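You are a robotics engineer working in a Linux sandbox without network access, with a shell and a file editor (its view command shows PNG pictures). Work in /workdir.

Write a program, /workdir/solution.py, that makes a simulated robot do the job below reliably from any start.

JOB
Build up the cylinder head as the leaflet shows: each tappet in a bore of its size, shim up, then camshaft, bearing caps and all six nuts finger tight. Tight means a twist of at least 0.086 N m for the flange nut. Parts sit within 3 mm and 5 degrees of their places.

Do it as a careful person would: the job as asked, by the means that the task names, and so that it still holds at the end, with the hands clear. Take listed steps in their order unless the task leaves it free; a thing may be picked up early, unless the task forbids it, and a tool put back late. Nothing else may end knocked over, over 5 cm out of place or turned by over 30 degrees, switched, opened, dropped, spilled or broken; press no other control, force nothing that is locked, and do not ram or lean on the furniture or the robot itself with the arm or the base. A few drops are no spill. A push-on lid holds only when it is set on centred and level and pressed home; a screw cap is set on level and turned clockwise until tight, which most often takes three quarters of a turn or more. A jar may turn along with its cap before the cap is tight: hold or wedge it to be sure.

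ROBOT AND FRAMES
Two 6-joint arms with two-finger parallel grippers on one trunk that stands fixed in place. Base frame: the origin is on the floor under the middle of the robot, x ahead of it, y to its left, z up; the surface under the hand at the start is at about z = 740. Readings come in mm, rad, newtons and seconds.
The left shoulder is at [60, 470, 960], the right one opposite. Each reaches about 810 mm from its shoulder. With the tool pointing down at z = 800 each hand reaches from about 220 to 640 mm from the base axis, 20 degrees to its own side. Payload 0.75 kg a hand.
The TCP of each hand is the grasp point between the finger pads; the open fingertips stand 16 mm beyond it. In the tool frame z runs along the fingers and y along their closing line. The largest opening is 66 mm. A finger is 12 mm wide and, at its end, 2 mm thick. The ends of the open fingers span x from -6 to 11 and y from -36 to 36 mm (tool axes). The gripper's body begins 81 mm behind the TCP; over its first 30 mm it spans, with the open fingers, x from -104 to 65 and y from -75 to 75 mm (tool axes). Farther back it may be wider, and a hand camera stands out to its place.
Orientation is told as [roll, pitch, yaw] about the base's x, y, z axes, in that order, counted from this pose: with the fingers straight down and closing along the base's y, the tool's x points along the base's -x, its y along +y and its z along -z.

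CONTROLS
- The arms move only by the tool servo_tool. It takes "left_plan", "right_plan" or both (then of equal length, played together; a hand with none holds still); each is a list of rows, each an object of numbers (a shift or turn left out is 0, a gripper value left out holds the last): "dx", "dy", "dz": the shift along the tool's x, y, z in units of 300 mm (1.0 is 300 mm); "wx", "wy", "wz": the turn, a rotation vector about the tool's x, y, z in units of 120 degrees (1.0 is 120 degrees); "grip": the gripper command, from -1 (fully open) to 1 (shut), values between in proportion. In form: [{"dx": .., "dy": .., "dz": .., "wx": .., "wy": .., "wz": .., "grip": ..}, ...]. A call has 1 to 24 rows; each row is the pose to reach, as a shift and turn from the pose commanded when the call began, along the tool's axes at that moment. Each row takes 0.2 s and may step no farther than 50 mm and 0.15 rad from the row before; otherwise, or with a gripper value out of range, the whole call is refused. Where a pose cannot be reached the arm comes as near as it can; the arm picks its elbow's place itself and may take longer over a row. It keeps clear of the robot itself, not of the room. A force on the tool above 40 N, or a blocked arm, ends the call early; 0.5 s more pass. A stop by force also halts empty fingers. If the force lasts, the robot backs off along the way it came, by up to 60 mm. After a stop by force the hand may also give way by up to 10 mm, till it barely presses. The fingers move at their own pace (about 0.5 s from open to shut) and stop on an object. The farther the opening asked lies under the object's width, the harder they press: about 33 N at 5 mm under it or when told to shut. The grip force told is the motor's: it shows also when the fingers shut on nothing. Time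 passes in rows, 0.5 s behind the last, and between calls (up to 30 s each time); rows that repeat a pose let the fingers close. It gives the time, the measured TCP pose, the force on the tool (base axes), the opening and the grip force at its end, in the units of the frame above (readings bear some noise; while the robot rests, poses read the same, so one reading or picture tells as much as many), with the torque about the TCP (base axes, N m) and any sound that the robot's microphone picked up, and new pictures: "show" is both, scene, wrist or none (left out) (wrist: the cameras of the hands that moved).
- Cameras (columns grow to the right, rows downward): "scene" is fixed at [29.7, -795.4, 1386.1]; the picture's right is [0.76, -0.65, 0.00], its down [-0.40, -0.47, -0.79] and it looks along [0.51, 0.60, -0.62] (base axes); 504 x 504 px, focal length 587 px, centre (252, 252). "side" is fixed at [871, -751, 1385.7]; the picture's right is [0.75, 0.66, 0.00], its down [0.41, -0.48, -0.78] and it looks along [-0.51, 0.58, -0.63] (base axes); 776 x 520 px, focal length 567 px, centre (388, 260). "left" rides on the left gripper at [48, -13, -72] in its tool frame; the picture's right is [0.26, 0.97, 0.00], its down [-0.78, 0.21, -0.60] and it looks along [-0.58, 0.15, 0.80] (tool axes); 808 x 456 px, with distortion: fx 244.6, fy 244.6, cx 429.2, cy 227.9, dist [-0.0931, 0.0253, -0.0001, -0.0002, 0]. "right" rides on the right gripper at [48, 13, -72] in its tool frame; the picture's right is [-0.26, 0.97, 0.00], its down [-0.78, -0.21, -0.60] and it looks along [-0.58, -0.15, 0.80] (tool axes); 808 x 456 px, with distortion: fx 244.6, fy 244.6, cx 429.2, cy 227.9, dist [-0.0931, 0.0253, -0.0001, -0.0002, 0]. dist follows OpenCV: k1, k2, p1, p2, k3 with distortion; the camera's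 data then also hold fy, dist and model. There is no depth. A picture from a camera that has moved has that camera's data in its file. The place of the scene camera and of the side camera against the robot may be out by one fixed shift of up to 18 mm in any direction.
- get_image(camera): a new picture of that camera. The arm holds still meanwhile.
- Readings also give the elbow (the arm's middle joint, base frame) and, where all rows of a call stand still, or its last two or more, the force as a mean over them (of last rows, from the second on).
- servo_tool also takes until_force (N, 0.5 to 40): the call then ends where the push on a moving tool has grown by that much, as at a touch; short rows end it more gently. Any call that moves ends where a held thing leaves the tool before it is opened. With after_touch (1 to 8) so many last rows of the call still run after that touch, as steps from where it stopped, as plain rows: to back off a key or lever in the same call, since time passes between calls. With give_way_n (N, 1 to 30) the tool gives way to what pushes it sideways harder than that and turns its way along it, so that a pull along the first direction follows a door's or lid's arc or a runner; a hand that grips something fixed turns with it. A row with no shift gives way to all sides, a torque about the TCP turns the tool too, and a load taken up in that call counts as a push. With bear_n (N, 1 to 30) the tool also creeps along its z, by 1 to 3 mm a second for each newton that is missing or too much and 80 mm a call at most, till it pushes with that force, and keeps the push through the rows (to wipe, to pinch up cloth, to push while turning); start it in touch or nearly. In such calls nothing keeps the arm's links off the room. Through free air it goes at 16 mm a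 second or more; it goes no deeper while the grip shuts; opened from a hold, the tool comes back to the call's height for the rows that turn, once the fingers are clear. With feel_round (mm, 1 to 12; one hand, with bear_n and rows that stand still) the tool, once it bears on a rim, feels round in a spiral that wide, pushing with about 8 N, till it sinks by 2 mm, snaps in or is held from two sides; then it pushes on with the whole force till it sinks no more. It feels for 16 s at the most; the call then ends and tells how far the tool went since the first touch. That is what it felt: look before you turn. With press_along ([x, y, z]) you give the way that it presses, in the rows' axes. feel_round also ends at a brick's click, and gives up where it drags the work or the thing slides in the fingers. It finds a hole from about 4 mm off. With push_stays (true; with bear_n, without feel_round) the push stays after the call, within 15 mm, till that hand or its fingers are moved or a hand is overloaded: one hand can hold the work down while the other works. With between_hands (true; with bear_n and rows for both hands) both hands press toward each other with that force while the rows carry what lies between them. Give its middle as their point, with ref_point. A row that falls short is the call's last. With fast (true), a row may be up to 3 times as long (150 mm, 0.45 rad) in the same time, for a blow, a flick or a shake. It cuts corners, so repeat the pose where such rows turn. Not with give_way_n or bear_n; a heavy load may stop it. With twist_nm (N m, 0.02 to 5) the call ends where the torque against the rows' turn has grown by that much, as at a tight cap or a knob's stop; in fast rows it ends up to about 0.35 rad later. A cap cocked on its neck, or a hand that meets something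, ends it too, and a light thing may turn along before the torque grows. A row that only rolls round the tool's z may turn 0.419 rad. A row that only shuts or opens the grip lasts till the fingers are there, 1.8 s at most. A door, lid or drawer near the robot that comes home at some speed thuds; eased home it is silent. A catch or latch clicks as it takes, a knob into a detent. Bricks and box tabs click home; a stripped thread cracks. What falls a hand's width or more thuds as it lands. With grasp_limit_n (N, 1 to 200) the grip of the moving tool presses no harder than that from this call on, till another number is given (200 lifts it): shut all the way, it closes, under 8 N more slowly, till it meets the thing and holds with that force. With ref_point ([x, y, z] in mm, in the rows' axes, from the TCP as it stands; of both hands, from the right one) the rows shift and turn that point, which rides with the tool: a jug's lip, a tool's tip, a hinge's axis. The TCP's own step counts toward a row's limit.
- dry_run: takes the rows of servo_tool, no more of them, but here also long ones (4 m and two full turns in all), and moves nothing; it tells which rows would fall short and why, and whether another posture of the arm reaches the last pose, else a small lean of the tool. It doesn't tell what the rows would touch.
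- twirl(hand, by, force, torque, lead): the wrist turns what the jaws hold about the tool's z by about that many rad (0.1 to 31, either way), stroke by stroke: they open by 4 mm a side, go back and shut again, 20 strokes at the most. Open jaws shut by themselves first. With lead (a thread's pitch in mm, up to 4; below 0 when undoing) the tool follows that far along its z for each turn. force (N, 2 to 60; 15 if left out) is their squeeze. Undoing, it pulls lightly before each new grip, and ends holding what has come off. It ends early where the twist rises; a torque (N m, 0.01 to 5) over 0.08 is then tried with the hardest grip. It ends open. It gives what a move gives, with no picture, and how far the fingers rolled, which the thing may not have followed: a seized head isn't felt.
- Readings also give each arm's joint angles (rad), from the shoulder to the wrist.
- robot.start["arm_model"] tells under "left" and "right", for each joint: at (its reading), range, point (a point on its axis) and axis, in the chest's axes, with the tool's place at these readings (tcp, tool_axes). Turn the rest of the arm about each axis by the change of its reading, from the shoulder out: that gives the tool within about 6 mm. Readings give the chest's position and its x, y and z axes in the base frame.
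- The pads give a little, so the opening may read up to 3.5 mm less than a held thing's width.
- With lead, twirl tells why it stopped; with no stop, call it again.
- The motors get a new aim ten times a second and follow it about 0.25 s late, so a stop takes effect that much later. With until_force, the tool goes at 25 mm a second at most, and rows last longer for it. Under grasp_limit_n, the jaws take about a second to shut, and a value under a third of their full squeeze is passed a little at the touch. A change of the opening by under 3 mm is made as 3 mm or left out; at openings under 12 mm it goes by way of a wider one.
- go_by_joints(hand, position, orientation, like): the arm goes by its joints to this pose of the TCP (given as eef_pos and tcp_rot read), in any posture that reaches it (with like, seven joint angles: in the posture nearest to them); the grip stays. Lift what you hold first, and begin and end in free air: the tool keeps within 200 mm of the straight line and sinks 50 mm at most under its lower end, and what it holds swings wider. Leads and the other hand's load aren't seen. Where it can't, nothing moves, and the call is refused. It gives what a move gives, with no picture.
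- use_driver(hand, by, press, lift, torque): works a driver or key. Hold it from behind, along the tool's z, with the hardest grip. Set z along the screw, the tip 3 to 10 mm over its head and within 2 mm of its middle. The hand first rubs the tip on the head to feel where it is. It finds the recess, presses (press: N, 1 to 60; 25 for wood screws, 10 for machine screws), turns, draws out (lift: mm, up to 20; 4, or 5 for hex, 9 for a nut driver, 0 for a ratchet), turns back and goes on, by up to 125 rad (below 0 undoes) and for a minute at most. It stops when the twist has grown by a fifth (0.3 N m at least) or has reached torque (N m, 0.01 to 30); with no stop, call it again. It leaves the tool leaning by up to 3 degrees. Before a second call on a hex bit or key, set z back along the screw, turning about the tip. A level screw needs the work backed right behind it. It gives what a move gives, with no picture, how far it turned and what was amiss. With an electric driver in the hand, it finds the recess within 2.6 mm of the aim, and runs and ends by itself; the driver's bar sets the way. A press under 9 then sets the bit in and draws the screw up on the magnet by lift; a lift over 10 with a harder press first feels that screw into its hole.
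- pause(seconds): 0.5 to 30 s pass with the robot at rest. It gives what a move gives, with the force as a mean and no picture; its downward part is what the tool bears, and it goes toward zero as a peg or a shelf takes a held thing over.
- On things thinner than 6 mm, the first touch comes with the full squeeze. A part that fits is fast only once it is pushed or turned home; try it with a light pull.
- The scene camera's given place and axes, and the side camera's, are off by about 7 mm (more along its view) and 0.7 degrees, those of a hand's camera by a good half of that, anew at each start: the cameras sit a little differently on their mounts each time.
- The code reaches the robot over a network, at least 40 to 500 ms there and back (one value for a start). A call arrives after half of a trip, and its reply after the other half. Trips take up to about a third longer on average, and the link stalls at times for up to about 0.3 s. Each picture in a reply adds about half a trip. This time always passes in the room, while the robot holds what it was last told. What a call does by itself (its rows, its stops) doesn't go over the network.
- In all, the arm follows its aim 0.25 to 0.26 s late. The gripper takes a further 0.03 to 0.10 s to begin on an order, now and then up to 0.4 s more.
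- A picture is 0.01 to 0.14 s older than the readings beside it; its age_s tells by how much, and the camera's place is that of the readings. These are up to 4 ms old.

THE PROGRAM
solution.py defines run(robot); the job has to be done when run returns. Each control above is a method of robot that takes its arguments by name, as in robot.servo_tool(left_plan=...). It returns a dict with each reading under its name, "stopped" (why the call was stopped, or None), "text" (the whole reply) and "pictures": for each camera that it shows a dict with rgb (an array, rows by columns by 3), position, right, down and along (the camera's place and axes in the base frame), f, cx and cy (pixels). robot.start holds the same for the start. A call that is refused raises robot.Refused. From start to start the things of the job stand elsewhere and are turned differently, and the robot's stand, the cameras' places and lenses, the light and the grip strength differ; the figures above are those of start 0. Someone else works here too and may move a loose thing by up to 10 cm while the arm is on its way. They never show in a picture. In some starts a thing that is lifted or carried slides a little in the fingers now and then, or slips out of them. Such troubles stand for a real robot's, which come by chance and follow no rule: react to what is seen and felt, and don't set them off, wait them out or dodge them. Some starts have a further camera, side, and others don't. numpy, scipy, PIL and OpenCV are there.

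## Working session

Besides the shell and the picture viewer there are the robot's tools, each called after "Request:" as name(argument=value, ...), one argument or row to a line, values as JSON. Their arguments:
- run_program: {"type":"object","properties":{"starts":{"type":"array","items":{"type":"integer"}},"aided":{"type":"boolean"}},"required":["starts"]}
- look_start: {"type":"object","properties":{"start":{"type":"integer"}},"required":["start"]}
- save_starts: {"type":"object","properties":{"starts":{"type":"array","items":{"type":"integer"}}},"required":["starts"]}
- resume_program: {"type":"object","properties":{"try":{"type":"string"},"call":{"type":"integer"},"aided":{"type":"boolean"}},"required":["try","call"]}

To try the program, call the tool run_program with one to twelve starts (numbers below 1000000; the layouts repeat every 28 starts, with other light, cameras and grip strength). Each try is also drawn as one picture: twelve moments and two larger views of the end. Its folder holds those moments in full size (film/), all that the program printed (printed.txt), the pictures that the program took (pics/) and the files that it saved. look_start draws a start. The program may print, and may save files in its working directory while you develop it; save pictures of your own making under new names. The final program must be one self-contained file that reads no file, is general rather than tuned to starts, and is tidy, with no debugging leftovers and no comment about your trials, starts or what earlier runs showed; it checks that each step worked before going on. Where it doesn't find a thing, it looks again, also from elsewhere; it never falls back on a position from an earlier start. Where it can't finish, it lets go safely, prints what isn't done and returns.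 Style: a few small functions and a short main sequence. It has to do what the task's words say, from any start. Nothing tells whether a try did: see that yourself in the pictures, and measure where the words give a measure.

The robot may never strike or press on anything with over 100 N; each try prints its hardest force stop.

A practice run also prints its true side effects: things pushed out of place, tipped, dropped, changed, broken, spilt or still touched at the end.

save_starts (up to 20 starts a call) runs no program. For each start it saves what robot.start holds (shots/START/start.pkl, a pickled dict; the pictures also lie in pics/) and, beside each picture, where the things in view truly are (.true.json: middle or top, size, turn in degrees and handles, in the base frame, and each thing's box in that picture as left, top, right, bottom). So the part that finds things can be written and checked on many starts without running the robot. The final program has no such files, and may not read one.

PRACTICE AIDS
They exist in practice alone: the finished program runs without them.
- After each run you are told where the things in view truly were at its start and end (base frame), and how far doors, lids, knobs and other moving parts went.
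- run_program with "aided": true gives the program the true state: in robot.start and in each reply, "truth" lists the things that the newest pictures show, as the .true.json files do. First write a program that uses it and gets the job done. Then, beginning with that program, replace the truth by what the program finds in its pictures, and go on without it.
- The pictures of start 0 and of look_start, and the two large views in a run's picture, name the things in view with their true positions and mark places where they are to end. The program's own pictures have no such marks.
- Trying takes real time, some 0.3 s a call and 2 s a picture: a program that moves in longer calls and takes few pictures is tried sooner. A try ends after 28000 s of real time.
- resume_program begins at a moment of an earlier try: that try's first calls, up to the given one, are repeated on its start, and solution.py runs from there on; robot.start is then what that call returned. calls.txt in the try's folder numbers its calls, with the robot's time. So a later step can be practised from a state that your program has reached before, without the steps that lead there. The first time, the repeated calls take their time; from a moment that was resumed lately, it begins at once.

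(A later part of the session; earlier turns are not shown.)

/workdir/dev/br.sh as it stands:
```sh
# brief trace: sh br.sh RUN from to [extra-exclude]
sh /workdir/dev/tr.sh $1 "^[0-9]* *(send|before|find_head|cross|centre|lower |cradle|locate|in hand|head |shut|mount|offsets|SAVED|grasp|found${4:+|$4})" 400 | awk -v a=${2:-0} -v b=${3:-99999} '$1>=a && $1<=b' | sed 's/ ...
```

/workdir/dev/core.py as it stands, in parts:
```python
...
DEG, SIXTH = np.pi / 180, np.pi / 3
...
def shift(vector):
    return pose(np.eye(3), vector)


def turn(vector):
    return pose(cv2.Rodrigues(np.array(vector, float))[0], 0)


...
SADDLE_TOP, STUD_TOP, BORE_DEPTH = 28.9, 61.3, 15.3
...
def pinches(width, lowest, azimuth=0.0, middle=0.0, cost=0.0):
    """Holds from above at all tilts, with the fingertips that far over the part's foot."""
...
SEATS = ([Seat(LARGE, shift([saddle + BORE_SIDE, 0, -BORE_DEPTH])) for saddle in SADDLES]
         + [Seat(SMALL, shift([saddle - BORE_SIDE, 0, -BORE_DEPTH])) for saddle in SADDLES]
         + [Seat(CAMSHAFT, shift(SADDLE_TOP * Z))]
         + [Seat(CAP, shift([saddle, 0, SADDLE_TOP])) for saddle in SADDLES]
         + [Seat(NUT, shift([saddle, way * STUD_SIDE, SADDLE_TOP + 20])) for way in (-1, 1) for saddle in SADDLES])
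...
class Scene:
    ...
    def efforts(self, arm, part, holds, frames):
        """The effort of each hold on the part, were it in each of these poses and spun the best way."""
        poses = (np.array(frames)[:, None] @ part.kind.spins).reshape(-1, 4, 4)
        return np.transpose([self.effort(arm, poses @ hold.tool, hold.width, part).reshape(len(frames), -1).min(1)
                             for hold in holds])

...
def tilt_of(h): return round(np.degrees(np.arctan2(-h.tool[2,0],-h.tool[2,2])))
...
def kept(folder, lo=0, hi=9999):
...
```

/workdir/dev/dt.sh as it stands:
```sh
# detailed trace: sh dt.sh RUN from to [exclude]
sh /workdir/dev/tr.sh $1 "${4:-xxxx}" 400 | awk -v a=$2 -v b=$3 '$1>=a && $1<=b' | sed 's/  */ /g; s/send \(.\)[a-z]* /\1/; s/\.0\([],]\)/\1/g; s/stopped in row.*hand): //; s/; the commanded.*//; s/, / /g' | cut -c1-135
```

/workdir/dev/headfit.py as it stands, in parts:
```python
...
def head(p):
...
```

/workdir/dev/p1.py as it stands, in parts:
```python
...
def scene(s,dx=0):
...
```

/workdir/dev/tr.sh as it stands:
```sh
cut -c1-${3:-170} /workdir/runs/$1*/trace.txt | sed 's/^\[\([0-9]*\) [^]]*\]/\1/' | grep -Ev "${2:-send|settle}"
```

View /workdir/tmp/z.png

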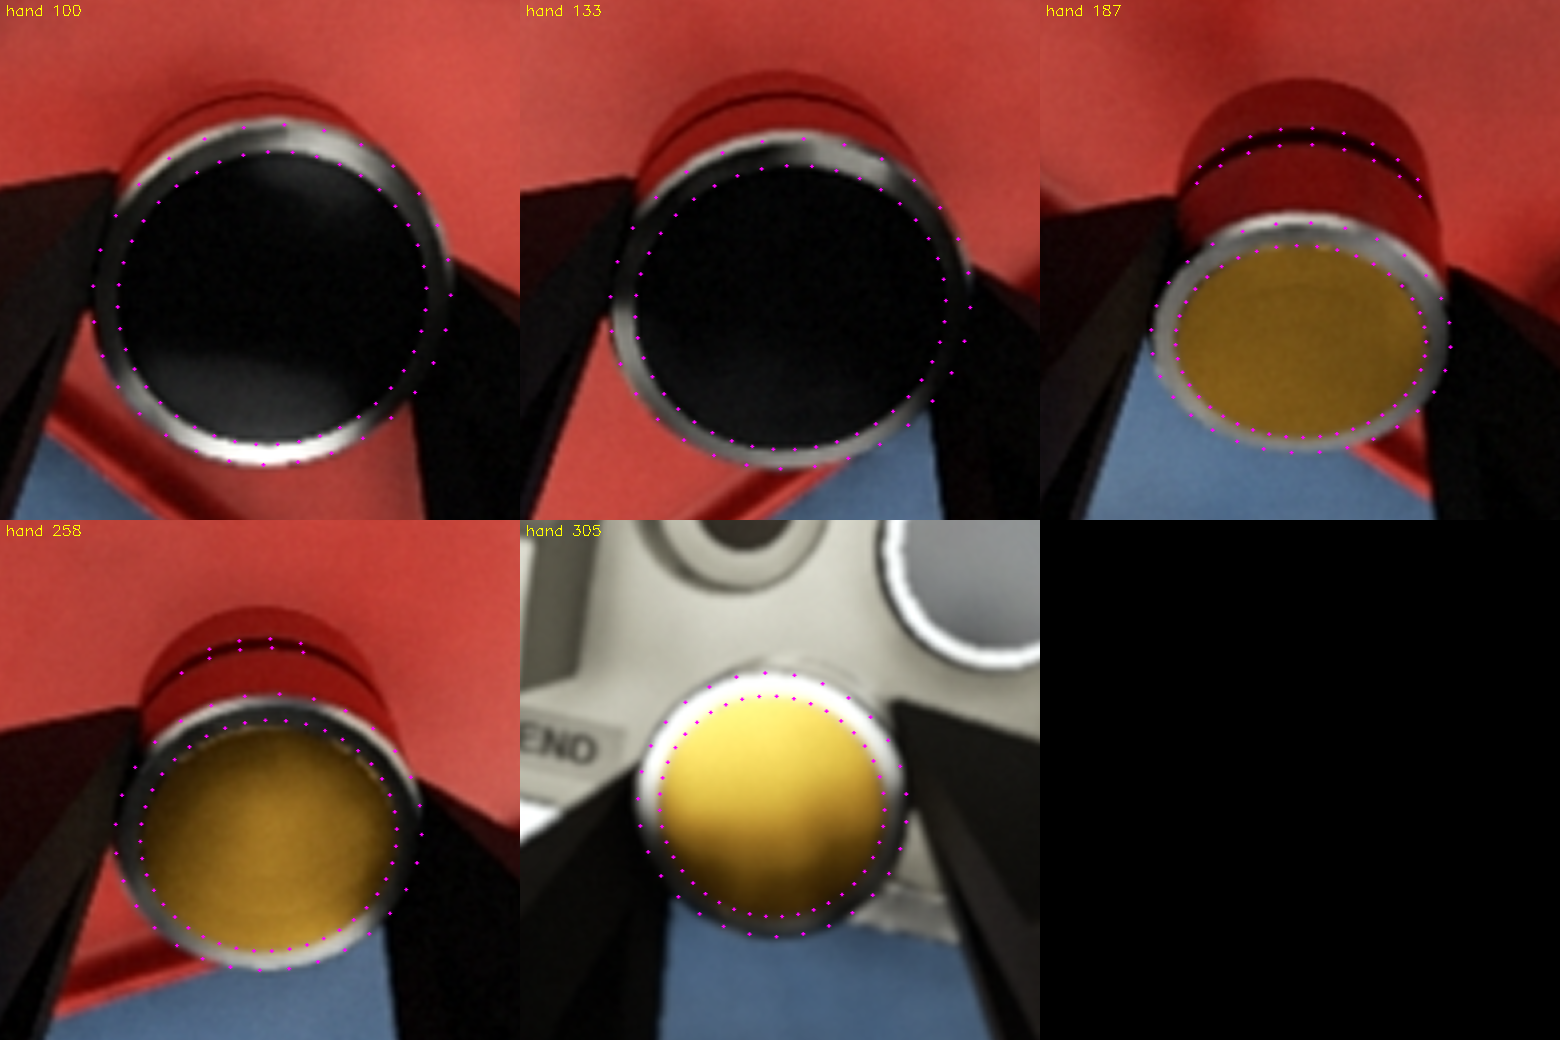

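```bash
cd /workdir && sh dev/dt.sh 024_start21 244 274
```

```text
244 l2 at [598 17.8 849.6] e [-3 -32 9 5 -12 -7] q [-741 1048 684 176 799 -144] w 26.4 F [7.2 -5.7 0.3] 
244 lower [-0.4 -0 1.6] push 2.32 0
245 l2 at [598.2 18.2 848.2] e [-3 -30 9 4 -11 -7] q [-740 1047 691 179 791 -147] w 26.4 F [3.6 -3 0.1] 
245 lower [-0.2 0.3 0.2] push 1.16 0
246 in hand (69 0.86) [0.1 0.3 -0.1 0.9 -0 0.5] w 26.4
246 head (93 0.57) [0.4 -0.1 0.1 0.9 -0.9 0.3]
246 lowered [0.5 -1.2 0.4 0.6 0.2 0.5]
247 l4 at [598.3 18.1 848.3] e [0 -23 -10 -1 1 1] q [-740 1046 694 179 787 -148] w 32.4 F [-1 0.7 -0.1] 
248 l6 at [597.9 18.6 878.1] e [-0 -56 -9 -3 -4 2] q [-740 1025 631 163 880 -124] w 32.4 F [1.1 -0.3 -3.4] 
249 head (144 0.75) [-0.2 0 -0 0.3 -1.3 0.5]
249 inspect (82 1.0) [-12.6 0.4 0 -0.2 -0.3 10.1] TRUE [598 14 821] yaw -139.0 tilt 15 off [ 3.7 2.7 -0.6]
249 PLAN small tappet [604.6 16.6 807.2] right 2.65 tilt 45
250 r1 at [326 -431.9 1035.4] e [-5 -16 -3 4 -1 -10] q [203 -532 2198 -109 1141 231] w 57.6 F [-0.7 -0.9 -1.2] 
250 cross left 920 [330 430 1030]
251 l4 at [597 17.5 916.6] e [0 -12 -9 3 -1 -1] q [-740 1026 498 140 1016 -92] w 32.4 F [-5.4 5.2 0.7] 
252 l22 at [328.8 429.6 1036.2] e [0 -24 5 2 5 -9] q [-199 -523 2184 64 1127 -267] w 32.4 F [5.2 -1.8 1.1] 
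252 cross right 920 [595.5 10 884.5]
253 r22 at [596.3 10.2 917.8] e [3 -11 -9 7 -9 -4] q [639 992 669 502 782 -1007] w 57.6 F [-10 -8.5 0.1] 
254 r4 at [595.8 8.6 880.6] e [0 -7 1 14 -7 -9] q [639 1019 737 549 704 -1074] w 57.6 F [1.8 1.1 1.8] 
255 locate (85 0.9) [0.1 -1.5 6.4 0.9 0.5 1.2]
256 r1 at [594.8 8.6 876.9] e [1 -6 -13 -2 4 7] q [639 1019 752 565 693 -1090] w 32.6 F [-5.2 -5.3 1.2] 
257 r5 at [593.4 11.7 848.2] e [-6 -7 -15 3 -0 -1] q [617 1123 644 670 778 -1265] w 32.4 F [-12.7 -7.3 1.7] 
258 locate (85 0.89) [-0.4 0 -0.5 0 -0 -0.4]
258 centre [2.4 -1.7 -8.1]
259 r2 at [593.6 12.5 846.1] e [-10 -4 -16 -2 0 -0] q [616 1132 636 679 778 -1272] w 31.8 F [-14.2 -5.9 4.4] 
259 centre [2.2 -2.5 -6.1]
260 r2 at [593.7 13.2 844.7] e [-14 -9 -6 -1 -4 -4] q [616 1141 624 683 783 -1277] w 31.8 F [-12.6 -5.1 3.8] 
260 centre [2.1 -3.3 -4.6]
261 r2 at [593.8 13.4 844.3] e [-20 -14 14 2 -13 -12] q [614 1144 621 695 785 -1291] w 31.4 F [-7.3 0.2 4.5] 
261 centre [2.1 -3.6 -4.2]
262 r2 at [593.8 13.4 844.4] e [-26 -11 15 4 -10 -17] q [614 1143 625 701 783 -1299] w 31.2 F [-8.6 0.8 4.1] 
262 centre [2 -3.6 -4.4]
263 r2 at [593.1 13.6 844.3] e [-32 -10 17 -2 -12 -6] q [612 1143 628 714 784 -1322] w 31.2 F [-7.7 3 8.6] 
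264 r2 at [593.5 13.9 844.8] e [-33 -6 -4 -7 -9 -14] q [611 1158 592 697 811 -1283] w 30.4 F [-22.6 -6.8 6.2] 
264 lower [-2.5 4.1 4.8] push 2.48 0
265 r2 at [594 13.6 844.9] e [-37 -1 -9 -6 -8 -19] q [610 1160 587 697 814 -1281] w 30.0 F [-20.5 -4.5 5.5] 
265 lower [-2 3.9 4.9] push 4.59 0
266 r2 at [594.3 13.7 845.1] e [-39 1 -6 -6 -13 -27] q [609 1167 574 698 823 -1276] w 29.4 F [-24.5 -6.5 8.5] 
266 lower [-1.8 4 5.1] push 6.81 0
267 r2 at [594.6 13.7 845.2] e [-43 5 -8 -7 -13 -29] q [608 1170 569 701 827 -1278] w 28.8 F [-32.1 -10 11.3] 
267 lower [-1.6 4 5.2] push 8.94 0
268 r2 at [594.8 13.8 845.4] e [-46 6 -2 -3 -17 -37] q [607 1174 559 701 833 -1275] w 28.2 F [-35.1 -12.6 12.6] 
268 lower [-1.3 4.2 5.4] push 11.05 0
269 locate (47 0.66) [-6 4.3 5.6 -0.3 -2.1 0.1]
269 grasp error [3 5.8 -7.9 6.1 -0.5 1.6] TRUE [597 14 822] yaw -139.0 tilt 19 off [ 4.9 3.9 -0.8]
269 TROUBLE the fingers missed the small tappet
270 PLAN small tappet [606.2 16.9 808.5] right 2.71 tilt 45
271 !! stopped the force on the tool passed its limit at 54 N (the readings are from after the stop)
271 r1 at [588.8 19.2 842.3] e [-56 1 -2 -7 -21 -45] q [617 1179 558 704 836 -1268] w 54.0 F [-8.1 -5.1 1.3] the force on the tool pass
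271 TROUBLE the force on the tool passed its limit at 54 N (the readings are from after the stop)
273 r7 at [589 13.1 875.9] e [10 -25 -13 -6 -0 -2] q [607 1146 499 645 938 -1162] w 31.6 F [0.2 0.3 -3] 
274 PLAN small tappet [606.2 16.9 808.5] right 2.71 tilt 45
```

```bash
cd /workdir && N=6 dev/py p1.py 21 12 23 11 18 7 24 0 1 4
```

```text
21 [600.  40.] l50 l-30 l-20 l-35dr-30 l35/7 l20/7 22s
12 [600. -10.] l50dr25/14 l-40 l-25 l-25dr-40 l-25dr-40 l30/7 28s
23 [600. -61.] l-35dr30/14 l50 l-30 l35dr30 l-35dr30 l35dr45 32s
11 [ 600. -110.] l50dr-20/14 l50dr25/14 l-40 l50dr-20 l50dr-20 l30dr45 47s
18 [550. -12.] l45(0.6) l-30 l-10 l20dr30 l20dr30 l20dr40 33s
7 [500.  41.] l25 l-10 l-15 l15dr20 l15dr-20 l-5 28s
24 [ 450. -160.] r35 l40 l-20 l20dr-5 l20dr-5 l20dr15 52s
0 [ 500. -160.] r35 l20dr-10 l30 l20dr10 l20dr-10 l20dr20 65s
1 [ 400. -110.] l45 l-20 l-10 l-5dr-5 l-5dr-5 l0dr15 65s
4 [451. -10.] l25 l-10 l-5 l10dr-15 l0dr20 l5 39s
```

```bash
cd /workdir && cat > dev/p6.py <<'E'
from p1 import *
for s,i in [(12,0),(23,0),(11,0),(11,1),(21,4),(21,5),(12,5),(23,5),(18,0),(6,0),(16,0)]:
    S=scene(s)
    for seat in SEATS[:i]:
        p=next(p for p in S.parts if p.kind is seat.kind and not p.seat);p.frame=S.head@seat.frame;p.seat=seat
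    seat=SEATS[i];K=seat.kind;part=next(p for p in S.parts if p.kind is K and not p.seat)
    mouth=shift((S.head@seat.frame)[:3,3]+BORE_DEPTH*Z);o=[]
    w=K.holds[0].width
    for low in (20,22):
      holds=pinches(w,low)
      for tilt,depth in [(0,7.3),(0,5),(0,3.5),(0,2),(4,5),(7,5),(10,5)]:
        frames=[mouth@turn(way*DEG*Z)@turn(-tilt*DEG*Y)@shift(-depth*Z) for way in ((-45,0,45) if tilt else (0,))]
        E=np.array([S.efforts(a,part,holds,frames) for a in S.arms]);k=np.unravel_index(E.argmin(),E.shape)
        o.append('%s%d:%.1f'%('lr'[k[0]],tilt_of(holds[k[2]]),E.min()) if E.min()<99 else '-')
      o.append('|')
    print(s,i,' '.join('%-9s'%x for x in o),flush=True)
E
dev/py p6.py
```

```text
12 0 -         -         -         -         -         r45:2.4   r25:1.0   |         -         -         l60:3.3   l60:2.7   -         r25:1.7   r-25:0.7  |        
23 0 -         -         -         r25:3.0   -         r15:2.4   r15:0.8   |         -         -         r25:3.0   r25:3.0   r20:2.6   r20:1.6   r15:0.4   |        
11 0 -         -         -         r10:1.5   r10:1.5   r5:0.1    r10:0.1   |         -         r10:3.2   r10:1.5   r10:0.6   r10:1.4   r10:0.1   r10:0.1   |        
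11 1 -         -         -         r25:3.1   -         r45:2.4   r25:1.0   |         -         -         r25:3.1   r25:3.1   -         r25:1.7   r-25:0.6  |        
21 4 r50:0.2   r50:0.2   r50:0.2   r50:0.1   r50:0.1   r-40:0.1  r-40:0.1  |         r50:0.2   r50:0.2   r50:0.1   r50:0.1   r50:0.1   r-40:0.1  l40:0.1   |        
21 5 -         l50:2.9   l40:2.6   l25:1.6   l20:1.2   l20:0.2   l30:0.1   |         l50:3.0   l40:2.4   l25:1.6   l25:1.6   l20:1.0   l20:0.1   l30:0.1   |        
12 5 -         r55:2.3   r55:1.2   r55:1.1   r55:1.3   l30:0.6   l35:0.2   |         r55:2.9   r55:1.2   r55:1.1   r55:1.1   r55:1.1   l30:0.3   l30:0.1   |        
23 5 r50:0.1   r50:0.1   r50:0.1   r50:0.1   r50:0.1   r40:0.1   r40:0.1   |         r50:0.1   r50:0.1   r50:0.1   r50:0.1   r50:0.1   r40:0.1   r40:0.1   |        
18 0 l50:0.2   l50:0.2   l50:0.2   l50:0.2   l45:0.1   l45:0.1   r10:0.1   |         l50:0.2   l50:0.2   l50:0.2   l50:0.2   l45:0.1   l45:0.1   r10:0.1   |        
6 0 r10:1.9   r10:1.9   r10:1.9   r10:0.9   r10:0.1   r5:0.1    r10:0.1   |         r10:1.9   r-5:1.8   r10:0.5   r10:0.1   r10:0.1   r10:0.1   r10:0.1   |        
16 0 r5:0.1    r5:0.1    r5:0.1    r5:0.1    r5:0.1    r5:0.1    r10:0.0   |         r5:0.1    r5:0.1    r5:0.1    r10:0.1   r10:0.1   r10:0.0   r10:0.0   |        
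```

```bash
cd /workdir && sh dev/br.sh 024_start23 | head -12; grep -h "STOP seat.*lean \(7\|14\|21\).0" runs/*/trace.txt | wc -l; for f in runs/*/trace.txt; do grep -A70 "STOP seat.*lean \(7\|14\|21\).0" $f | grep -E "STOP|lowered|inspect" | head -3 | cut -c1-170 | sed "s#^#$(echo $f | cut -d/ -f2) #"; done
```

```text
45 PLAN large tappet [568.2 258.8 743.3] left 5.78 tilt -35
49 LOST large tappet [568.2 258.8 743.3] T[596, 265, 757] 0
49 TROUBLE the large tappet is not where it was
53 PLAN large tappet [598.7 261.4 743.5] left 5.79 tilt -35
67 STOP relay [568.5 -17.3 813.7] lean 0.0 hand 35.0
79 lowered [0.9 -0 -0.4 -0.4 0.3 0.3]
81 PLAN large tappet [569.3 -18 814.6] right 4.08 tilt 30
97 STOP seat [602 -129.9 811.8] lean 14.0 hand 28.16
109 lowered [0.4 1.2 0.1 -1.1 0.4 -0.8]
112 inspect (38, 0.88) [-0.2 -0.5 0.7 0.5 -0.6 -0.8] T[600, -126, 811] 0
112 PLAN large tappet [661.8 276.2 742.5] left 3.37 tilt 50
128 STOP seat [601.4 -37.2 806.4] lean 0.0 hand 50.0
10
024_start21 [231 404s c47] STOP seat [604.6 17.1 810.5] lean 7.0 hand 36.2
024_start21 [246 424s c48] lowered [0.5 -1.2 0.4 0.6 0.2 0.5]
024_start21 [249 428s c49] inspect (82, 1.0) [-12.6 0.4 0 -0.2 -0.3 10.1] TRUE [598.0, 14.0, 821.0] yaw -139.0 tilt 15 off [ 3.7  2.7 -0.6]
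024_start23 [97 202s c39] STOP seat [602 -129.9 811.8] lean 14.0 hand 28.16
024_start23 [109 217s c40] lowered [0.4 1.2 0.1 -1.1 0.4 -0.8]
024_start23 [112 221s c40] inspect (38, 0.88) [-0.2 -0.5 0.7 0.5 -0.6 -0.8] TRUE [600.0, -126.0, 811.0] yaw -133.0 tilt 0 off [ 1.9 -2.8  0.1]
```

```bash
cd /workdir && grep -H "!! stopped\|!! sound" runs/*/trace.txt | grep -v "blocked\|passed its limit" | cut -c1-190; echo; for d in runs/0{19,2}*; do [ -f $d/trace.txt ] && echo -n "$(basename $d):$(grep -c '\] shut' $d/trace.txt) "; done
```

```text
runs/022_start0/trace.txt:[357 502s c54] !! stopped stopped in row 5 (right hand): the held thing left the tool; the commanded pose is now the measured one
runs/022_start0/trace.txt:[1125 1868s c110] !! stopped stopped in row 10 (left hand): the held thing left the tool; the commanded pose is now the measured one
runs/022_start0/trace.txt:[1125 1868s c110] !! sound ['heard: thud']
runs/023_start24/trace.txt:[430 655s c96] !! stopped stopped in row 6 (right hand): the held thing left the tool; the commanded pose is now the measured one
runs/024_start4/trace.txt:[167 267s c53] !! stopped stopped in row 6 (left hand): the held thing left the tool; the commanded pose is now the measured one
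runs/026_start21/trace.txt:[58 142s c53] !! stopped stopped in row 6 (right hand): the held thing left the tool; the commanded pose is now the measured one
runs/026_start4/trace.txt:[202 518s c252] !! stopped stopped in row 5 (left hand): the held thing left the tool; the commanded pose is now the measured one

019_start24:13 020_start24:0 021_start24:2 022_start0:11 022_start16:12 022_start24:13 022_start7:14 023_start0:3 023_start16:15 023_start24:15 023_start7:11 024_start0:20 024_start1:12 024_start21:7 024_start23:10 024_start4:9 024_start9:10 025_start1:1 026_start1:1 026_start21:2 026_start23:1 026_start25:1 026_start4:3 026_start9:1 027_start1:2 
```

```bash
cd /workdir && sh dev/dt.sh 022_start0 355 362 | head -14; echo; sh dev/dt.sh 022_start0 1118 1127 "centre|lower" | tail -9; echo; sh dev/dt.sh 023_start24 429 440 "centre|lower|cross" | head -12; echo; sh dev/dt.sh 024_start4 166 176 "centre|lower|cross"| head -12; echo; sh dev/dt.sh 026_start21 55 62 | head; grep -H "slid in" runs/*/trace.txt | cut -c1-110
```

```text
355 locate (44 0.61) [0 0.1 -0 -0.5 0.2 0.1]
355 grasp error [-0.1 -0.4 0 0.4 0 -2.9] TRUE [468 -35 827] yaw -42.0 tilt 0 off [-7.7 0.3 -1. ]
356 r3 at [462 -33.3 843.9] e [3 -8 -10 4 3 7] w 26.5 F [-6.6 -7.5 -0.1] 
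356 shut 26.5 28
357 !! stopped the held thing left the tool
357 r6 at [462.9 -32.9 871.2] e [-0 -56 -22 2 19 4] w 0.0 F [-7.2 -5.7 -0.7] the held thing left the tool
357 TROUBLE the held thing left the tool
358 LOST small tappet [462.4 -34.6 840.2]
359 r7 at [462.6 -32.8 920.2] e [-0 -12 0 -1 0 3] w 0.0 F [-5.2 -5.3 -2.4] 
360 cross right 780 [460.7 -53.8 926.4]
361 r3 at [462.3 -54.8 923] e [-2 -55 10 1 -12 6] w 0.0 F [9.5 9.5 0.9] 
362 cross right 780 [353.7 -53.8 926.4]

1123 l6 at [489.1 239.9 805.7] e [0 -59 -3 1 -3 -6] w 26.8 F [-0.3 -0.6 -4.2] 
1124 in hand (48 0.69) [0.9 -0.8 -0.3 -0.3 0.1 0.3] w 26.8
1124 cross left 920 [460 -30.5 868.7]
1125 !! stopped the held thing left the tool
1125 !! sound ['heard: thud']
1125 l10 at [489.7 237.4 916.7] e [1 -62 1 3 -8 5] w 0.0 F [-1.1 0.3 -0.3] the held thing left the tool
1125 TROUBLE the held thing left the tool
1126 LOST small tappet [490.2 239.6 883.8]
1127 l7 at [489.7 238.9 957.6] e [-0 -27 -8 -6 6 2] w 0.0 F [-0.1 0.6 -3.8] 

429 r3 at [494 -387 768.6] e [-5 -6 -8 1 -4 -2] w 15.1 F [-7 -1.4 2.5] 
429 shut 15.1 15.8
430 !! stopped the held thing left the tool
430 r6 at [495.8 -386.8 805.7] e [1 -41 -16 -1 8 2] w 0.0 F [-1.4 -0.9 -0.9] the held thing left the tool
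430 TROUBLE the held thing left the tool
431 LOST bearing cap [517.6 -388.8 780.4] TRUE [511 -389 754] yaw -94.0 tilt 0 off [ 6.5 0.2 36.4]
432 r7 at [491.5 -387.6 847.3] e [-0 -30 -4 -1 1 2] w 0.0 F [0.9 -0.6 -4.3] 
434 r1 at [485.3 -389 851.6] e [0 -30 -10 1 0 0] w 65.9 F [-0.2 -0.1 -3.3] 
435 r5 at [465.9 -410.5 923.9] e [-1 -40 4 1 -6 -3] w 65.9 F [7.2 1.4 0.2] 
436 found bearing cap (69 0.78) [-0 -0 85.1 513.8 -388.2 743.4] TRUE [511 -389 754] yaw -94.0 tilt 0 off [ 2.8 0.8 -0.6]
436 PLAN bearing cap [513.8 -388.2 743.4] right 1.24 tilt 0
437 r1 at [465.5 -410.6 923.8] e [0 -38 1 -3 -3 3] w 45.7 F [7.6 1.2 0.2] 

166 l3 at [499.2 216 777.9] e [1 -4 -11 4 0 -2] q [-546 691 1521 101 773 -325] w 26.6 F [-3.8 2.5 2.7] 
166 shut 26.6 28
167 !! stopped the held thing left the tool
167 l6 at [500.8 214.8 813.8] e [0 -46 -11 -4 4 5] q [-547 626 1502 96 852 -318] w 0.0 F [1.4 -1 0] the held thing left the tool
167 TROUBLE the held thing left the tool
168 LOST small tappet [499.6 215.2 780] TRUE [503 221 757] yaw -123.0 tilt 0 off [-3.4 -5.8 36.5]
169 l7 at [496.7 216.9 852] e [0 -29 -11 -2 9 4] q [-547 565 1464 88 982 -306] w 0.0 F [0.7 0.4 -4.9] 
171 l1 at [492.5 219.9 855.5] e [-1 -29 -7 0 -1 -1] q [-546 565 1448 86 1034 -301] w 66.0 F [-3.6 2.6 -2.2] 
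172 l5 at [457 257.1 922] e [1 -44 5 -1 -9 4] q [-491 280 1679 19 1008 45] w 66.0 F [6.7 -4.4 -0.8] 
173 found small tappet (81 0.92) [-0 -0 -0 500.2 217 741.2] TRUE [503 221 757] yaw -123.0 tilt 0 off [-2.9 -4. -2.3]
173 PLAN small tappet [500.2 217 741.2] left 2.3 tilt 10
174 l1 at [456.2 257.8 922.2] e [-1 -39 -2 2 -3 -4] q [-489 275 1687 17 1003 53] w 58.1 F [4.7 -2.7 -0.6] 

55 locate (122 0.54) [0.7 0 0.1 0.1 -0 -1]
55 grasp error [1.9 -0.9 -0.4 -1.8 -1.9 -0.3] TRUE [464 7 780] yaw -91.0 tilt 0 off [ 4.1 -36.3 -2.1]
56 r3 at [469.3 -35.2 784.9] e [-3 -12 -21 2 6 -1] q [806 1076 722 20 1310 -763] w 38.2 F [-7.6 -6.7 0.1] 
56 shut 38.2 37.08
57 r1 at [469.1 -35.1 784.6] e [-1 -60 -25 3 8 -1] q [807 1076 722 17 1310 -761] w 38.2 F [6.2 5.8 -5.2] 
58 !! stopped the held thing left the tool
58 r6 at [474.5 -29.6 824.6] e [-0 -48 -28 -1 13 3] q [807 1065 610 16 1419 -757] w 0.0 F [1.9 2.4 0.5] the held thing left the tool
58 TROUBLE the held thing left the tool
59 LOST camshaft [472.2 -3.6 819.1] TRUE [468 8 780] yaw -92.0 tilt 19 off [ 4. -31.8 38.9]
60 r6 at [476.5 -27.1 876.8] e [-1 -1 -17 0 11 5] q [808 1029 507 15 1531 -752] w 0.0 F [4.8 5.2 0.3] 
runs/023_start24/trace.txt:[369 573s c86] TROUBLE the camshaft has slid in the fingers
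runs/024_start1/trace.txt:[202 341s c69] TROUBLE the small tappet has slid in the fingers
runs/024_start1/trace.txt:[278 473s c101] TROUBLE the small tappet has slid in the fingers
runs/024_start1/trace.txt:[313 532s c118] TROUBLE the small tappet has slid in the fingers
runs/024_start1/trace.txt:[387 642s c161] TROUBLE the small tappet has slid in the fingers
runs/024_start1/trace.txt:[430 710s c179] TROUBLE the small tappet has slid in the fingers
runs/024_start1/trace.txt:[473 778s c208] TROUBLE the small tappet has slid in the fingers
runs/024_start1/trace.txt:[557 899s c229] TROUBLE the small tappet has slid in the fingers
runs/024_start21/trace.txt:[200 345s c38] TROUBLE the small tappet has slid in the fingers
runs/024_start21/trace.txt:[341 594s c79] TROUBLE the small tappet has slid in the fingers
runs/024_start21/trace.txt:[480 769s c109] TROUBLE the small tappet has slid in the fingers
runs/024_start4/trace.txt:[263 416s c83] TROUBLE the small tappet has slid in the fingers
runs/024_start4/trace.txt:[269 439s c94] TROUBLE the small tappet has slid in the fingers
runs/024_start9/trace.txt:[229 412s c74] TROUBLE the small tappet has slid in the fingers
runs/024_start9/trace.txt:[236 434s c85] TROUBLE the small tappet has slid in the fingers
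runs/024_start9/trace.txt:[314 572s c114] TROUBLE the small tappet has slid in the fingers
runs/026_start4/trace.txt:[146 360s c172] TROUBLE the camshaft has slid in the fingers
runs/026_start4/trace.txt:[159 444s c224] TROUBLE the camshaft has slid in the fingers
runs/027_start1/trace.txt:[278 479s c21] TROUBLE the small tappet has slid in the fingers
```

```bash
cd /workdir && for r in 024_start0 023_start16 023_start24 022_start7 022_start24; do echo $r; sh dev/tr.sh $r xxxx 300 | awk '/TIGHTEN/{if(s)print s; s=$1" "$3" tilt "$4" h "$7; n=0; f=0; on=1} on&&/ send /{ if($4>12) n++ } on&&/fine/{ if(!f){f=1; s=s" coarse "n}} on&&/stopped|TROUBLE/{s=s" STOP@"n} on&&/ inspect/{s=s" total "n" end "$10; on=0} END{print s}'; done
```

```text
024_start0
606 right tilt 0 h 6.73 coarse 28 total 28 end -0.5]
712 right tilt 5 h 6.99 coarse 28 total 28 end -3.7]
828 right tilt 20 h 6.12 STOP@16 STOP@17 STOP@17 total 17 end 2.7]
854 right tilt 20 h 2.66 coarse 8 total 8 end -0.7]
949 right tilt 0 h 7.15 coarse 30 total 30 end -1.6]
1059 right tilt 5 h 6.59 coarse 26 total 26 end -0.5]
1181 right tilt 20 h 5.43 coarse 22 total 22 end -0.1]
023_start16
630 right tilt 10 h 7.43 coarse 30 total 30 end -0.7]
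023_start24
593 right tilt 0 h 7.37 coarse 31 total 31 end -0.8]
022_start7

022_start24
```

```bash
cd /workdir && sh dev/dt.sh 024_start0 824 880 "centre|lower|cross" | sed 's/ e \[[^]]*\]//; s/ q \[[^]]*\]//' | cut -c1-110
```

```text
824 r6 at [519.7 -64.3 922.3] w 30.7 F [0 1 -3.8] 
825 head (46 0.9) [0.2 0.1 0.1 -0.1 0.4 0.3]
825 inspect (60 1.0) [-0.2 -0.3 0.3 0.3 0 7.3] TRUE [523 -68 876] yaw 41.0 tilt 0 off [-4.8 2. -2.4]
825 strokes cost 0.24
826 r1 at [519.5 -64.5 922.7] w 23.9 F [0.5 -0.3 -3] 
827 r2 at [516.9 -66.8 911] w 23.9 F [3.8 3 -1.1] 
828 head (42 0.74) [0.2 -0.1 0.1 -0 0.6 0.3]
828 inspect (59 0.98) [0 -0.2 0.8 1.2 -0.2 6.1] TRUE [523 -68 876] yaw 41.0 tilt 0 off [-4. 2.4 -3.6]
828 TIGHTEN right 20 60.0 18.83 6.12
829 r10 at [516.4 -67.7 884.6] w 23.9 F [-1.3 -0.6 1.3] 
830 r1 at [516.2 -67.3 883.8] w 14.3 F [1.3 1.3 6.4] 
831 r6 at [515.6 -66 883.9] w 14.3 F [-11.6 -12.3 -2] 
832 r20 at [517.7 -65.9 887.4] w 14.3 F [-9.2 -9.6 0] 
833 r20 at [517.7 -66.2 887] w 14.0 F [-9.3 -10.5 0.6] 
834 r20 at [516.8 -66.2 886.4] w 14.0 F [-8 -8.1 -0.3] 
835 r20 at [517.7 -66.2 887.5] w 13.8 F [-8.6 -9.3 0.4] 
836 r20 at [518 -66.2 886.5] w 13.8 F [-7.2 -8.1 0.7] 
837 r20 at [517.5 -66 887.5] w 12.2 F [-9.8 -10.2 0] 
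838 r20 at [516.7 -66.2 884.9] w 13.5 F [-9.9 -11.4 0.7] 
839 r20 at [518.1 -66 887.1] w 12.2 F [-9.3 -10.5 -0.2] 
840 r20 at [517.3 -66.5 885.5] w 13.8 F [-9.4 -11.2 0.2] 
841 r20 at [517.3 -66 885.5] w 13.5 F [-8.8 -8.1 0.5] 
842 r20 at [517.9 -66.1 884.8] w 14.3 F [-9.4 -11.6 -0.1] 
843 r20 at [517 -66 885.7] w 12.2 F [-9.4 -9.8 0.5] 
844 r20 at [516.9 -66 884] w 13.8 F [-11.6 -12.5 -0.2] 
845 r20 at [517.9 -66.1 885.6] w 12.2 F [-10.3 -10.8 1] 
846 r20 at [517.5 -66.5 884.7] w 13.5 F [-9.5 -10.3 -0.6] 
847 r20 at [516.5 -66.1 883.7] w 13.5 F [-9.3 -10.2 -0.1] 
848 !! stopped the force on the tool passed its limit at 42 N (the readings are from after the stop)
848 r20 at [517.5 -65.6 884.9] w 23.7 F [-5.9 -4.5 -0.8] the force on the tool 
848 TROUBLE the force on the tool passed its limit at 42 N (the readings are from after the stop)
850 r7 at [515.5 -65.8 916.7] w 23.7 F [0.1 0.1 -3.1] 
851 strokes cost 1.33
852 r1 at [513.3 -67.9 928] w 23.7 F [-9.1 -7.5 -1] 
853 r3 at [516.6 -66.3 911] w 23.7 F [10.2 8 -0.3] 
854 head (45 0.74) [0.4 -0.4 0.4 0.5 1 0.6]
854 inspect (59 0.98) [0.1 0.1 -10.9 0.6 -0.2 2.7] TRUE [523 -68 872] yaw 88.0 tilt 0 off [-4.4 2. -3.1]
854 TIGHTEN right 20 55.0 24.83 2.66
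855 r7 at [515.7 -67.1 883.3] w 23.7 F [0.7 0.9 2.5] 
856 r1 at [516 -67.3 883.1] w 14.3 F [1.9 2.5 5] 
857 r5 at [515.3 -65.9 883.3] w 14.3 F [-8.3 -9.2 -1.8] 
858 r20 at [515.6 -66 884.7] w 13.8 F [-7.8 -7.5 0.6] 
859 r20 at [515 -66.1 883.1] w 13.8 F [-7.3 -10.3 -0.4] 
860 r20 at [516.2 -66 884] w 13.8 F [-9 -10.5 0.4] 
861 r20 at [515.4 -66.1 883.9] w 13.8 F [-6.9 -8.3 0.1] 
862 r20 at [515.8 -66.3 883.6] w 13.8 F [-4.6 -5.7 0.1] 
863 r20 at [515.4 -66.3 882.3] w 14.0 F [-6.1 -7.3 -0.1] 
864 r20 at [516 -66 883.2] w 13.8 F [-7.9 -8.4 -0.3] 
865 r20 at [515.8 -66.1 883.4] w 13.5 F [-7.5 -8.1 -0.4] 
866 r12 at [516.2 -67.3 882.3] w 13.8 F [-7.4 -5.8 -0.1] 
867 r3 at [515.9 -67 882.2] w 13.8 F [-5.4 -5.3 0.1] 
867 fine 13.8 [0.03 0.07 0.02]
868 r3 at [515.8 -66.7 882.3] w 13.8 F [-3.9 -5.2 0.5] 
868 fine 13.8 [0.08 -0.03 0.03]
869 r3 at [515.9 -66 882.1] w 13.8 F [-8.8 -9.8 0] 
869 fine 13.8 [0.13 -0.07 0.04]
870 r12 at [515.9 -67.9 882.5] w 13.5 F [-8.2 -6.9 -0.3] 
871 r3 at [515 -67.7 882.7] w 12.2 F [-6.8 -7.8 -0.2] 
871 fine 12.2 [0.09 0.02 0.03]
872 r3 at [514.6 -67 882.4] w 12.2 F [-7.3 -8.3 0.9] 
872 fine 12.2 [0 -0.01 0]
873 r3 at [514.5 -65.8 882.4] w 12.2 F [-9.9 -10.7 0.5] 
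873 fine 12.2 [0.21 0.02 0.04]
874 r12 at [516.4 -67.2 881.8] w 13.8 F [-9.4 -6.7 -1.4] 
875 r3 at [516.1 -66.7 881.8] w 13.5 F [-7.9 -7.7 1.2] 
875 fine 13.5 [0.16 -0.01 0.03]
876 r3 at [515.6 -66.5 881.6] w 13.5 F [-5.7 -7 0.2] 
876 fine 13.5 [0.19 -0.08 0.01]
877 r3 at [515.8 -66 881.6] w 13.5 F [-6.9 -8.1 0.2] 
877 fine 13.5 [0.13 -0.02 0.06]
878 r12 at [516.6 -67.3 882.4] w 12.2 F [-8.8 -7.6 0.7] 
879 r3 at [515.9 -66.9 882.5] w 12.2 F [-6.3 -6.8 -0.3] 
879 fine 12.2 [0.24 -0.14 0.05]
880 r3 at [515.9 -66.3 882.5] w 12.2 F [-5.6 -8.3 0.1] 
880 fine 12.2 [0.14 0.06 0.06]
```

```bash
cd /workdir && for r in 024_start0 023_start16 023_start24; do sh dev/tr.sh $r xxxx 300 | awk '/TIGHTEN/{printf "\n%s tilt %s az %s ang %s:",$1,$4,$5,$6; on=1} on&&/ send /{ for(i=1;i<NF;i++) if($i=="w") printf " %s",($4==3?"f":"") substr($(i+1),2) } on&&/ inspect/{on=0}'; done; echo; sh dev/tr.sh 024_start0 "send|centre|lower|cross|head" 130 | awk '$1>=570 && $1<=606'; dev/py -c "
from core import *
import glob,collections
for d in sorted(glob.glob('/tmp/store/01*')):
    print(d,[(v.info.get('call'),v.info['tag']) for v in kept(d) if v.info.get('kind')=='flange nut'])"
```

```text
606 tilt 0 az 315.0 ang 44.2: 3.9 4.0 f4.0 3.8 3.8 3.5 2.2 2.2 2.2 2.2 2.2 2.2 2.2 2.2 2.2 2.2 2.2 2.2 2.2 2.2 2.2 2.2 2.2 2.2 2.2 2.2 2.2 2.2 2.2 2.2 2.2 f2.2 f2.2 f2.2 2.2 f2.2 f2.2 f2.2 2.2 f2.2 f2.2 f2.2 2.2 f2.2 f2.2 f2.2 2.2 f2.2 f2.2 f2.2 2.2 f2.2 f2.2 f2.2 2.2 f2.2 f2.2 f2.2 2.2 f2.2 f2.2 f2.2 2.2 f2.2 f2.2 f2.2 2.2 f2.5 f3.8 3.9 3.9
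712 tilt 5 az 65.0 ang 36.47: 3.9 4.8 4.8 3.8 3.8 3.8 3.8 3.8 3.8 3.5 2.2 2.2 2.2 2.2 2.2 2.2 2.2 2.2 2.2 2.2 2.2 2.2 2.2 2.2 2.2 2.2 2.2 2.2 2.2 2.2 2.2 2.2 f2.2 f2.2 f2.2 2.2 f2.2 f2.2 f2.2 2.2 f2.2 f2.2 f2.2 2.0 f2.0 f2.0 f2.0 2.0 f2.0 f2.0 f2.0 2.2 f2.2 f2.2 f2.2 2.2 f2.2 f2.2 f2.2 2.2 f3.0 4.2 4.2
828 tilt 20 az 60.0 ang 18.83: 3.9 4.3 4.3 4.3 4.0 4.0 3.8 3.8 2.2 3.5 2.2 3.8 3.5 4.3 2.2 3.8 2.2 3.5 3.5 3.7 3.7 3.7 f3.7
854 tilt 20 az 55.0 ang 24.83: 3.7 4.3 4.3 3.8 3.8 3.8 3.8 3.8 4.0 3.8 3.5 3.8 f3.8 f3.8 f3.8 3.5 f2.2 f2.2 f2.2 3.8 f3.5 f3.5 f3.5 2.2 f2.2 f2.2 f2.2 2.2 f2.2 f2.2 f2.2 2.7 f2.5 f2.5 f2.2 2.2 f2.2 f2.2 f2.2 2.2 f2.2 f2.2 f2.2 2.2 f2.2 f2.2 f2.2 2.2 f2.2 f2.2 f3.3 4.2 4.2
949 tilt 0 az 320.0 ang 49.88: 3.9 4.6 4.6 3.8 3.8 3.8 2.2 2.2 2.2 2.2 2.2 2.2 2.2 2.2 2.2 2.2 2.2 2.2 2.2 2.2 2.2 2.2 2.2 2.2 2.2 2.2 2.2 2.2 2.2 2.2 2.2 2.2 2.2 f2.2 f2.2 f2.2 2.2 f2.2 f2.2 f2.2 2.2 f2.2 f2.2 f2.2 2.2 f2.2 f2.2 f2.2 2.2 f2.2 f2.2 f2.2 2.2 f2.2 f2.2 f2.2 2.2 f2.2 f2.2 f2.2 2.2 f2.2 f2.7 f3.8 3.9 3.9
1059 tilt 5 az 0.0 ang 30.46: 3.9 4.8 4.8 4.3 4.8 4.8 4.3 4.0 4.6 4.6 4.0 3.8 4.3 4.6 3.8 4.0 4.6 4.6 4.0 4.6 4.6 4.0 4.6 4.6 4.0 4.3 4.6 4.0 4.3 4.8 f4.8 f4.8 f4.8 4.0 f4.0 f4.0 f4.0 4.3 f3.8 f3.8 f3.5 4.8 f3.8 f3.5 f3.5 4.0 f4.0 f4.0 f4.0 4.3 f4.3 f4.3 f4.3 4.8 f4.8 f4.8 f4.8 3.8 f3.8 f3.8 f3.8 3.8 f3.8 f3.8 f3.8 3.8 f3.8 f3.8 f3.8 3.8 f3.8 f3.8 f2.2 2.2 f2.5 f3.8 3.9 3.9
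1181 tilt 20 az 50.0 ang 7.5: 3.9 4.3 4.3 3.8 4.6 3.8 4.8 4.0 4.6 4.8 3.8 4.3 4.6 4.0 2.2 3.8 2.2 4.6 3.8 4.3 4.3 3.8 4.8 4.3 3.8 f3.8 f3.8 f3.8 4.6 f4.3 f4.3 f4.3 4.8 f4.6 f4.6 f4.3 3.8 f3.8 f3.8 f3.8 2.2 f2.2 f2.2 f2.2 2.2 f2.2 f2.2 f2.2 3.8 f3.8 f3.8 f3.8 2.2 f2.2 f2.2 f2.2 2.2 f2.2 f2.2 f2.2 3.8 f3.8 f3.8 f3.8 2.2 f2.2 f2.2 f2.2 2.2 f2.2 f2.2 f2.2 2.2 f2.2 f2.2 f2.2 2.2 f2.2 f2.2 f3.0 3.9 3.9
630 tilt 10 az 45.0 ang 15.55: 4.0 f4.0 4.0 4.2 4.2 4.0 4.0 4.0 3.9 4.0 4.0 3.9 4.0 3.9 4.0 4.0 4.0 3.9 3.9 3.9 3.8 3.8 3.7 2.3 3.2 2.3 2.3 3.8 2.3 2.3 2.3 2.3 2.3 2.3 2.3 2.3 f2.3 f2.3 f2.3 2.3 f2.3 f2.3 f2.3 2.3 f2.3 f2.3 f2.3 2.3 f2.3 f2.3 f2.3 2.3 f2.3 f2.3 f2.3 2.3 f2.3 f2.3 f2.6 2.7 f4.0 4.0 4.0
593 tilt 0 az 0.0 ang 32.39: 3.8 3.8 3.8 4.0 4.0 4.0 4.0 4.0 4.0 4.0 4.0 3.7 3.7 3.7 3.7 3.7 3.7 3.7 2.2 2.2 2.2 2.2 2.2 2.2 2.2 2.2 2.2 2.2 2.2 2.2 2.2 2.2 2.2 2.2 2.2 2.2 f2.2 f2.2 f2.2 2.2 f2.2 f2.2 f2.2 2.2 f2.2 f2.2 f2.2 2.2 f2.2 f2.2 f2.2 2.2 f2.2 f2.2 f2.2 2.2 f2.2 f2.2 f2.2 2.2 f3.0 3.8 3.8
574 locate (60, 1.0) [-0 -0 -0.1 -0.3 -0.1 -0.1]
574 grasp error [-0.2 -0.1 -0.4 -0.6 1.3 -1.4] TRUE [490.0, -368.0, 750.0] yaw -104.0 tilt 0 off [-5.1  1.5 -1.8]
575 shut 13.8 13.3
577 in hand (60, 1.0) [-0.3 -0.2 0.3 0.4 -0 1.6] w 13.8
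577 STOP seat [518.3 -250.2 867.3] lean 0.0 hand 0.0
581 in hand (40, 0.67) [-0.5 -0.2 0.5 0.6 -0 1.2] w 13.8
583 in hand (48, 0.8) [-0.5 0.2 0.5 0.7 -0 1.2] w 13.8
584 in hand (48, 0.8) [-0.5 0.4 0.5 0.7 -0 1.2] w 13.8
599 in hand (45, 0.75) [-0.3 0.3 0.7 0.6 0 1.3] w 13.8
602 inspect (58, 0.97) [-0.7 -0.1 0.7 0.3 0.1 7.5] TRUE [523.0, -252.0, 876.0] yaw 91.0 tilt 0 off [-5.1  1.8 -2.3]
602 strokes cost 0.0
606 inspect (60, 1.0) [0.5 -0.5 0 -0 0.3 6.7] TRUE [523.0, -252.0, 876.0] yaw 91.0 tilt 0 off [-4.9  1.4 -3. ]
606 TIGHTEN right 0 315.0 44.2 6.73
/tmp/store/012_start0 []
/tmp/store/012_start24 []
/tmp/store/012_start27 []
/tmp/store/013_start24 []
/tmp/store/015_start24 []
/tmp/store/016_start24 []
```

```bash
cd /workdir && grep -h "passed its limit" runs/02*/trace.txt | grep send | cut -c1-260; grep "^\[84[67] " runs/024_start0/trace.txt
```

```text
[848 1466s c143]     send right 20 at [517.5 -65.6 884.9] e [88 77 -168 -285 189 900] q [712 754 1031 24 988 -56] w 23.7 F [-5.9, -4.5, -0.8] stopped in row 10 (right hand): the force on the tool passed its limit at 42 N (the readings are from after the stop);
[271 470s c57]     send right 1 at [588.8 19.2 842.3] e [-56 1 -2 -7 -21 -45] q [617 1179 558 704 836 -1268] w 54.0 F [-8.1, -5.1, 1.3] stopped in row 1 (right hand): the force on the tool passed its limit at 54 N (the readings are from after the stop); the co
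[149 393s c199]     send left 24 at [450.4 67.8 888.7] e [396 -31 357 251 414 635] q [-706 1030 494 -251 1764 935] w 34.5 F [1.6, -3.9, -3.7] stopped in row 6 (left hand): the force on the tool passed its limit at 50 N (the readings are from after the stop); t
[846 1458s c143]     send right 20 at [517.5 -66.5 884.7] e [5 -10 -7 -4 1 6] q [795 841 869 -256 1177 838] w 13.5 F [-9.5, -10.3, -0.6] 
[847 1463s c143]     send right 20 at [516.5 -66.1 883.7] e [3 -12 -5 -4 -4 7] q [797 843 867 -256 1181 837] w 13.5 F [-9.3, -10.2, -0.1] 
```

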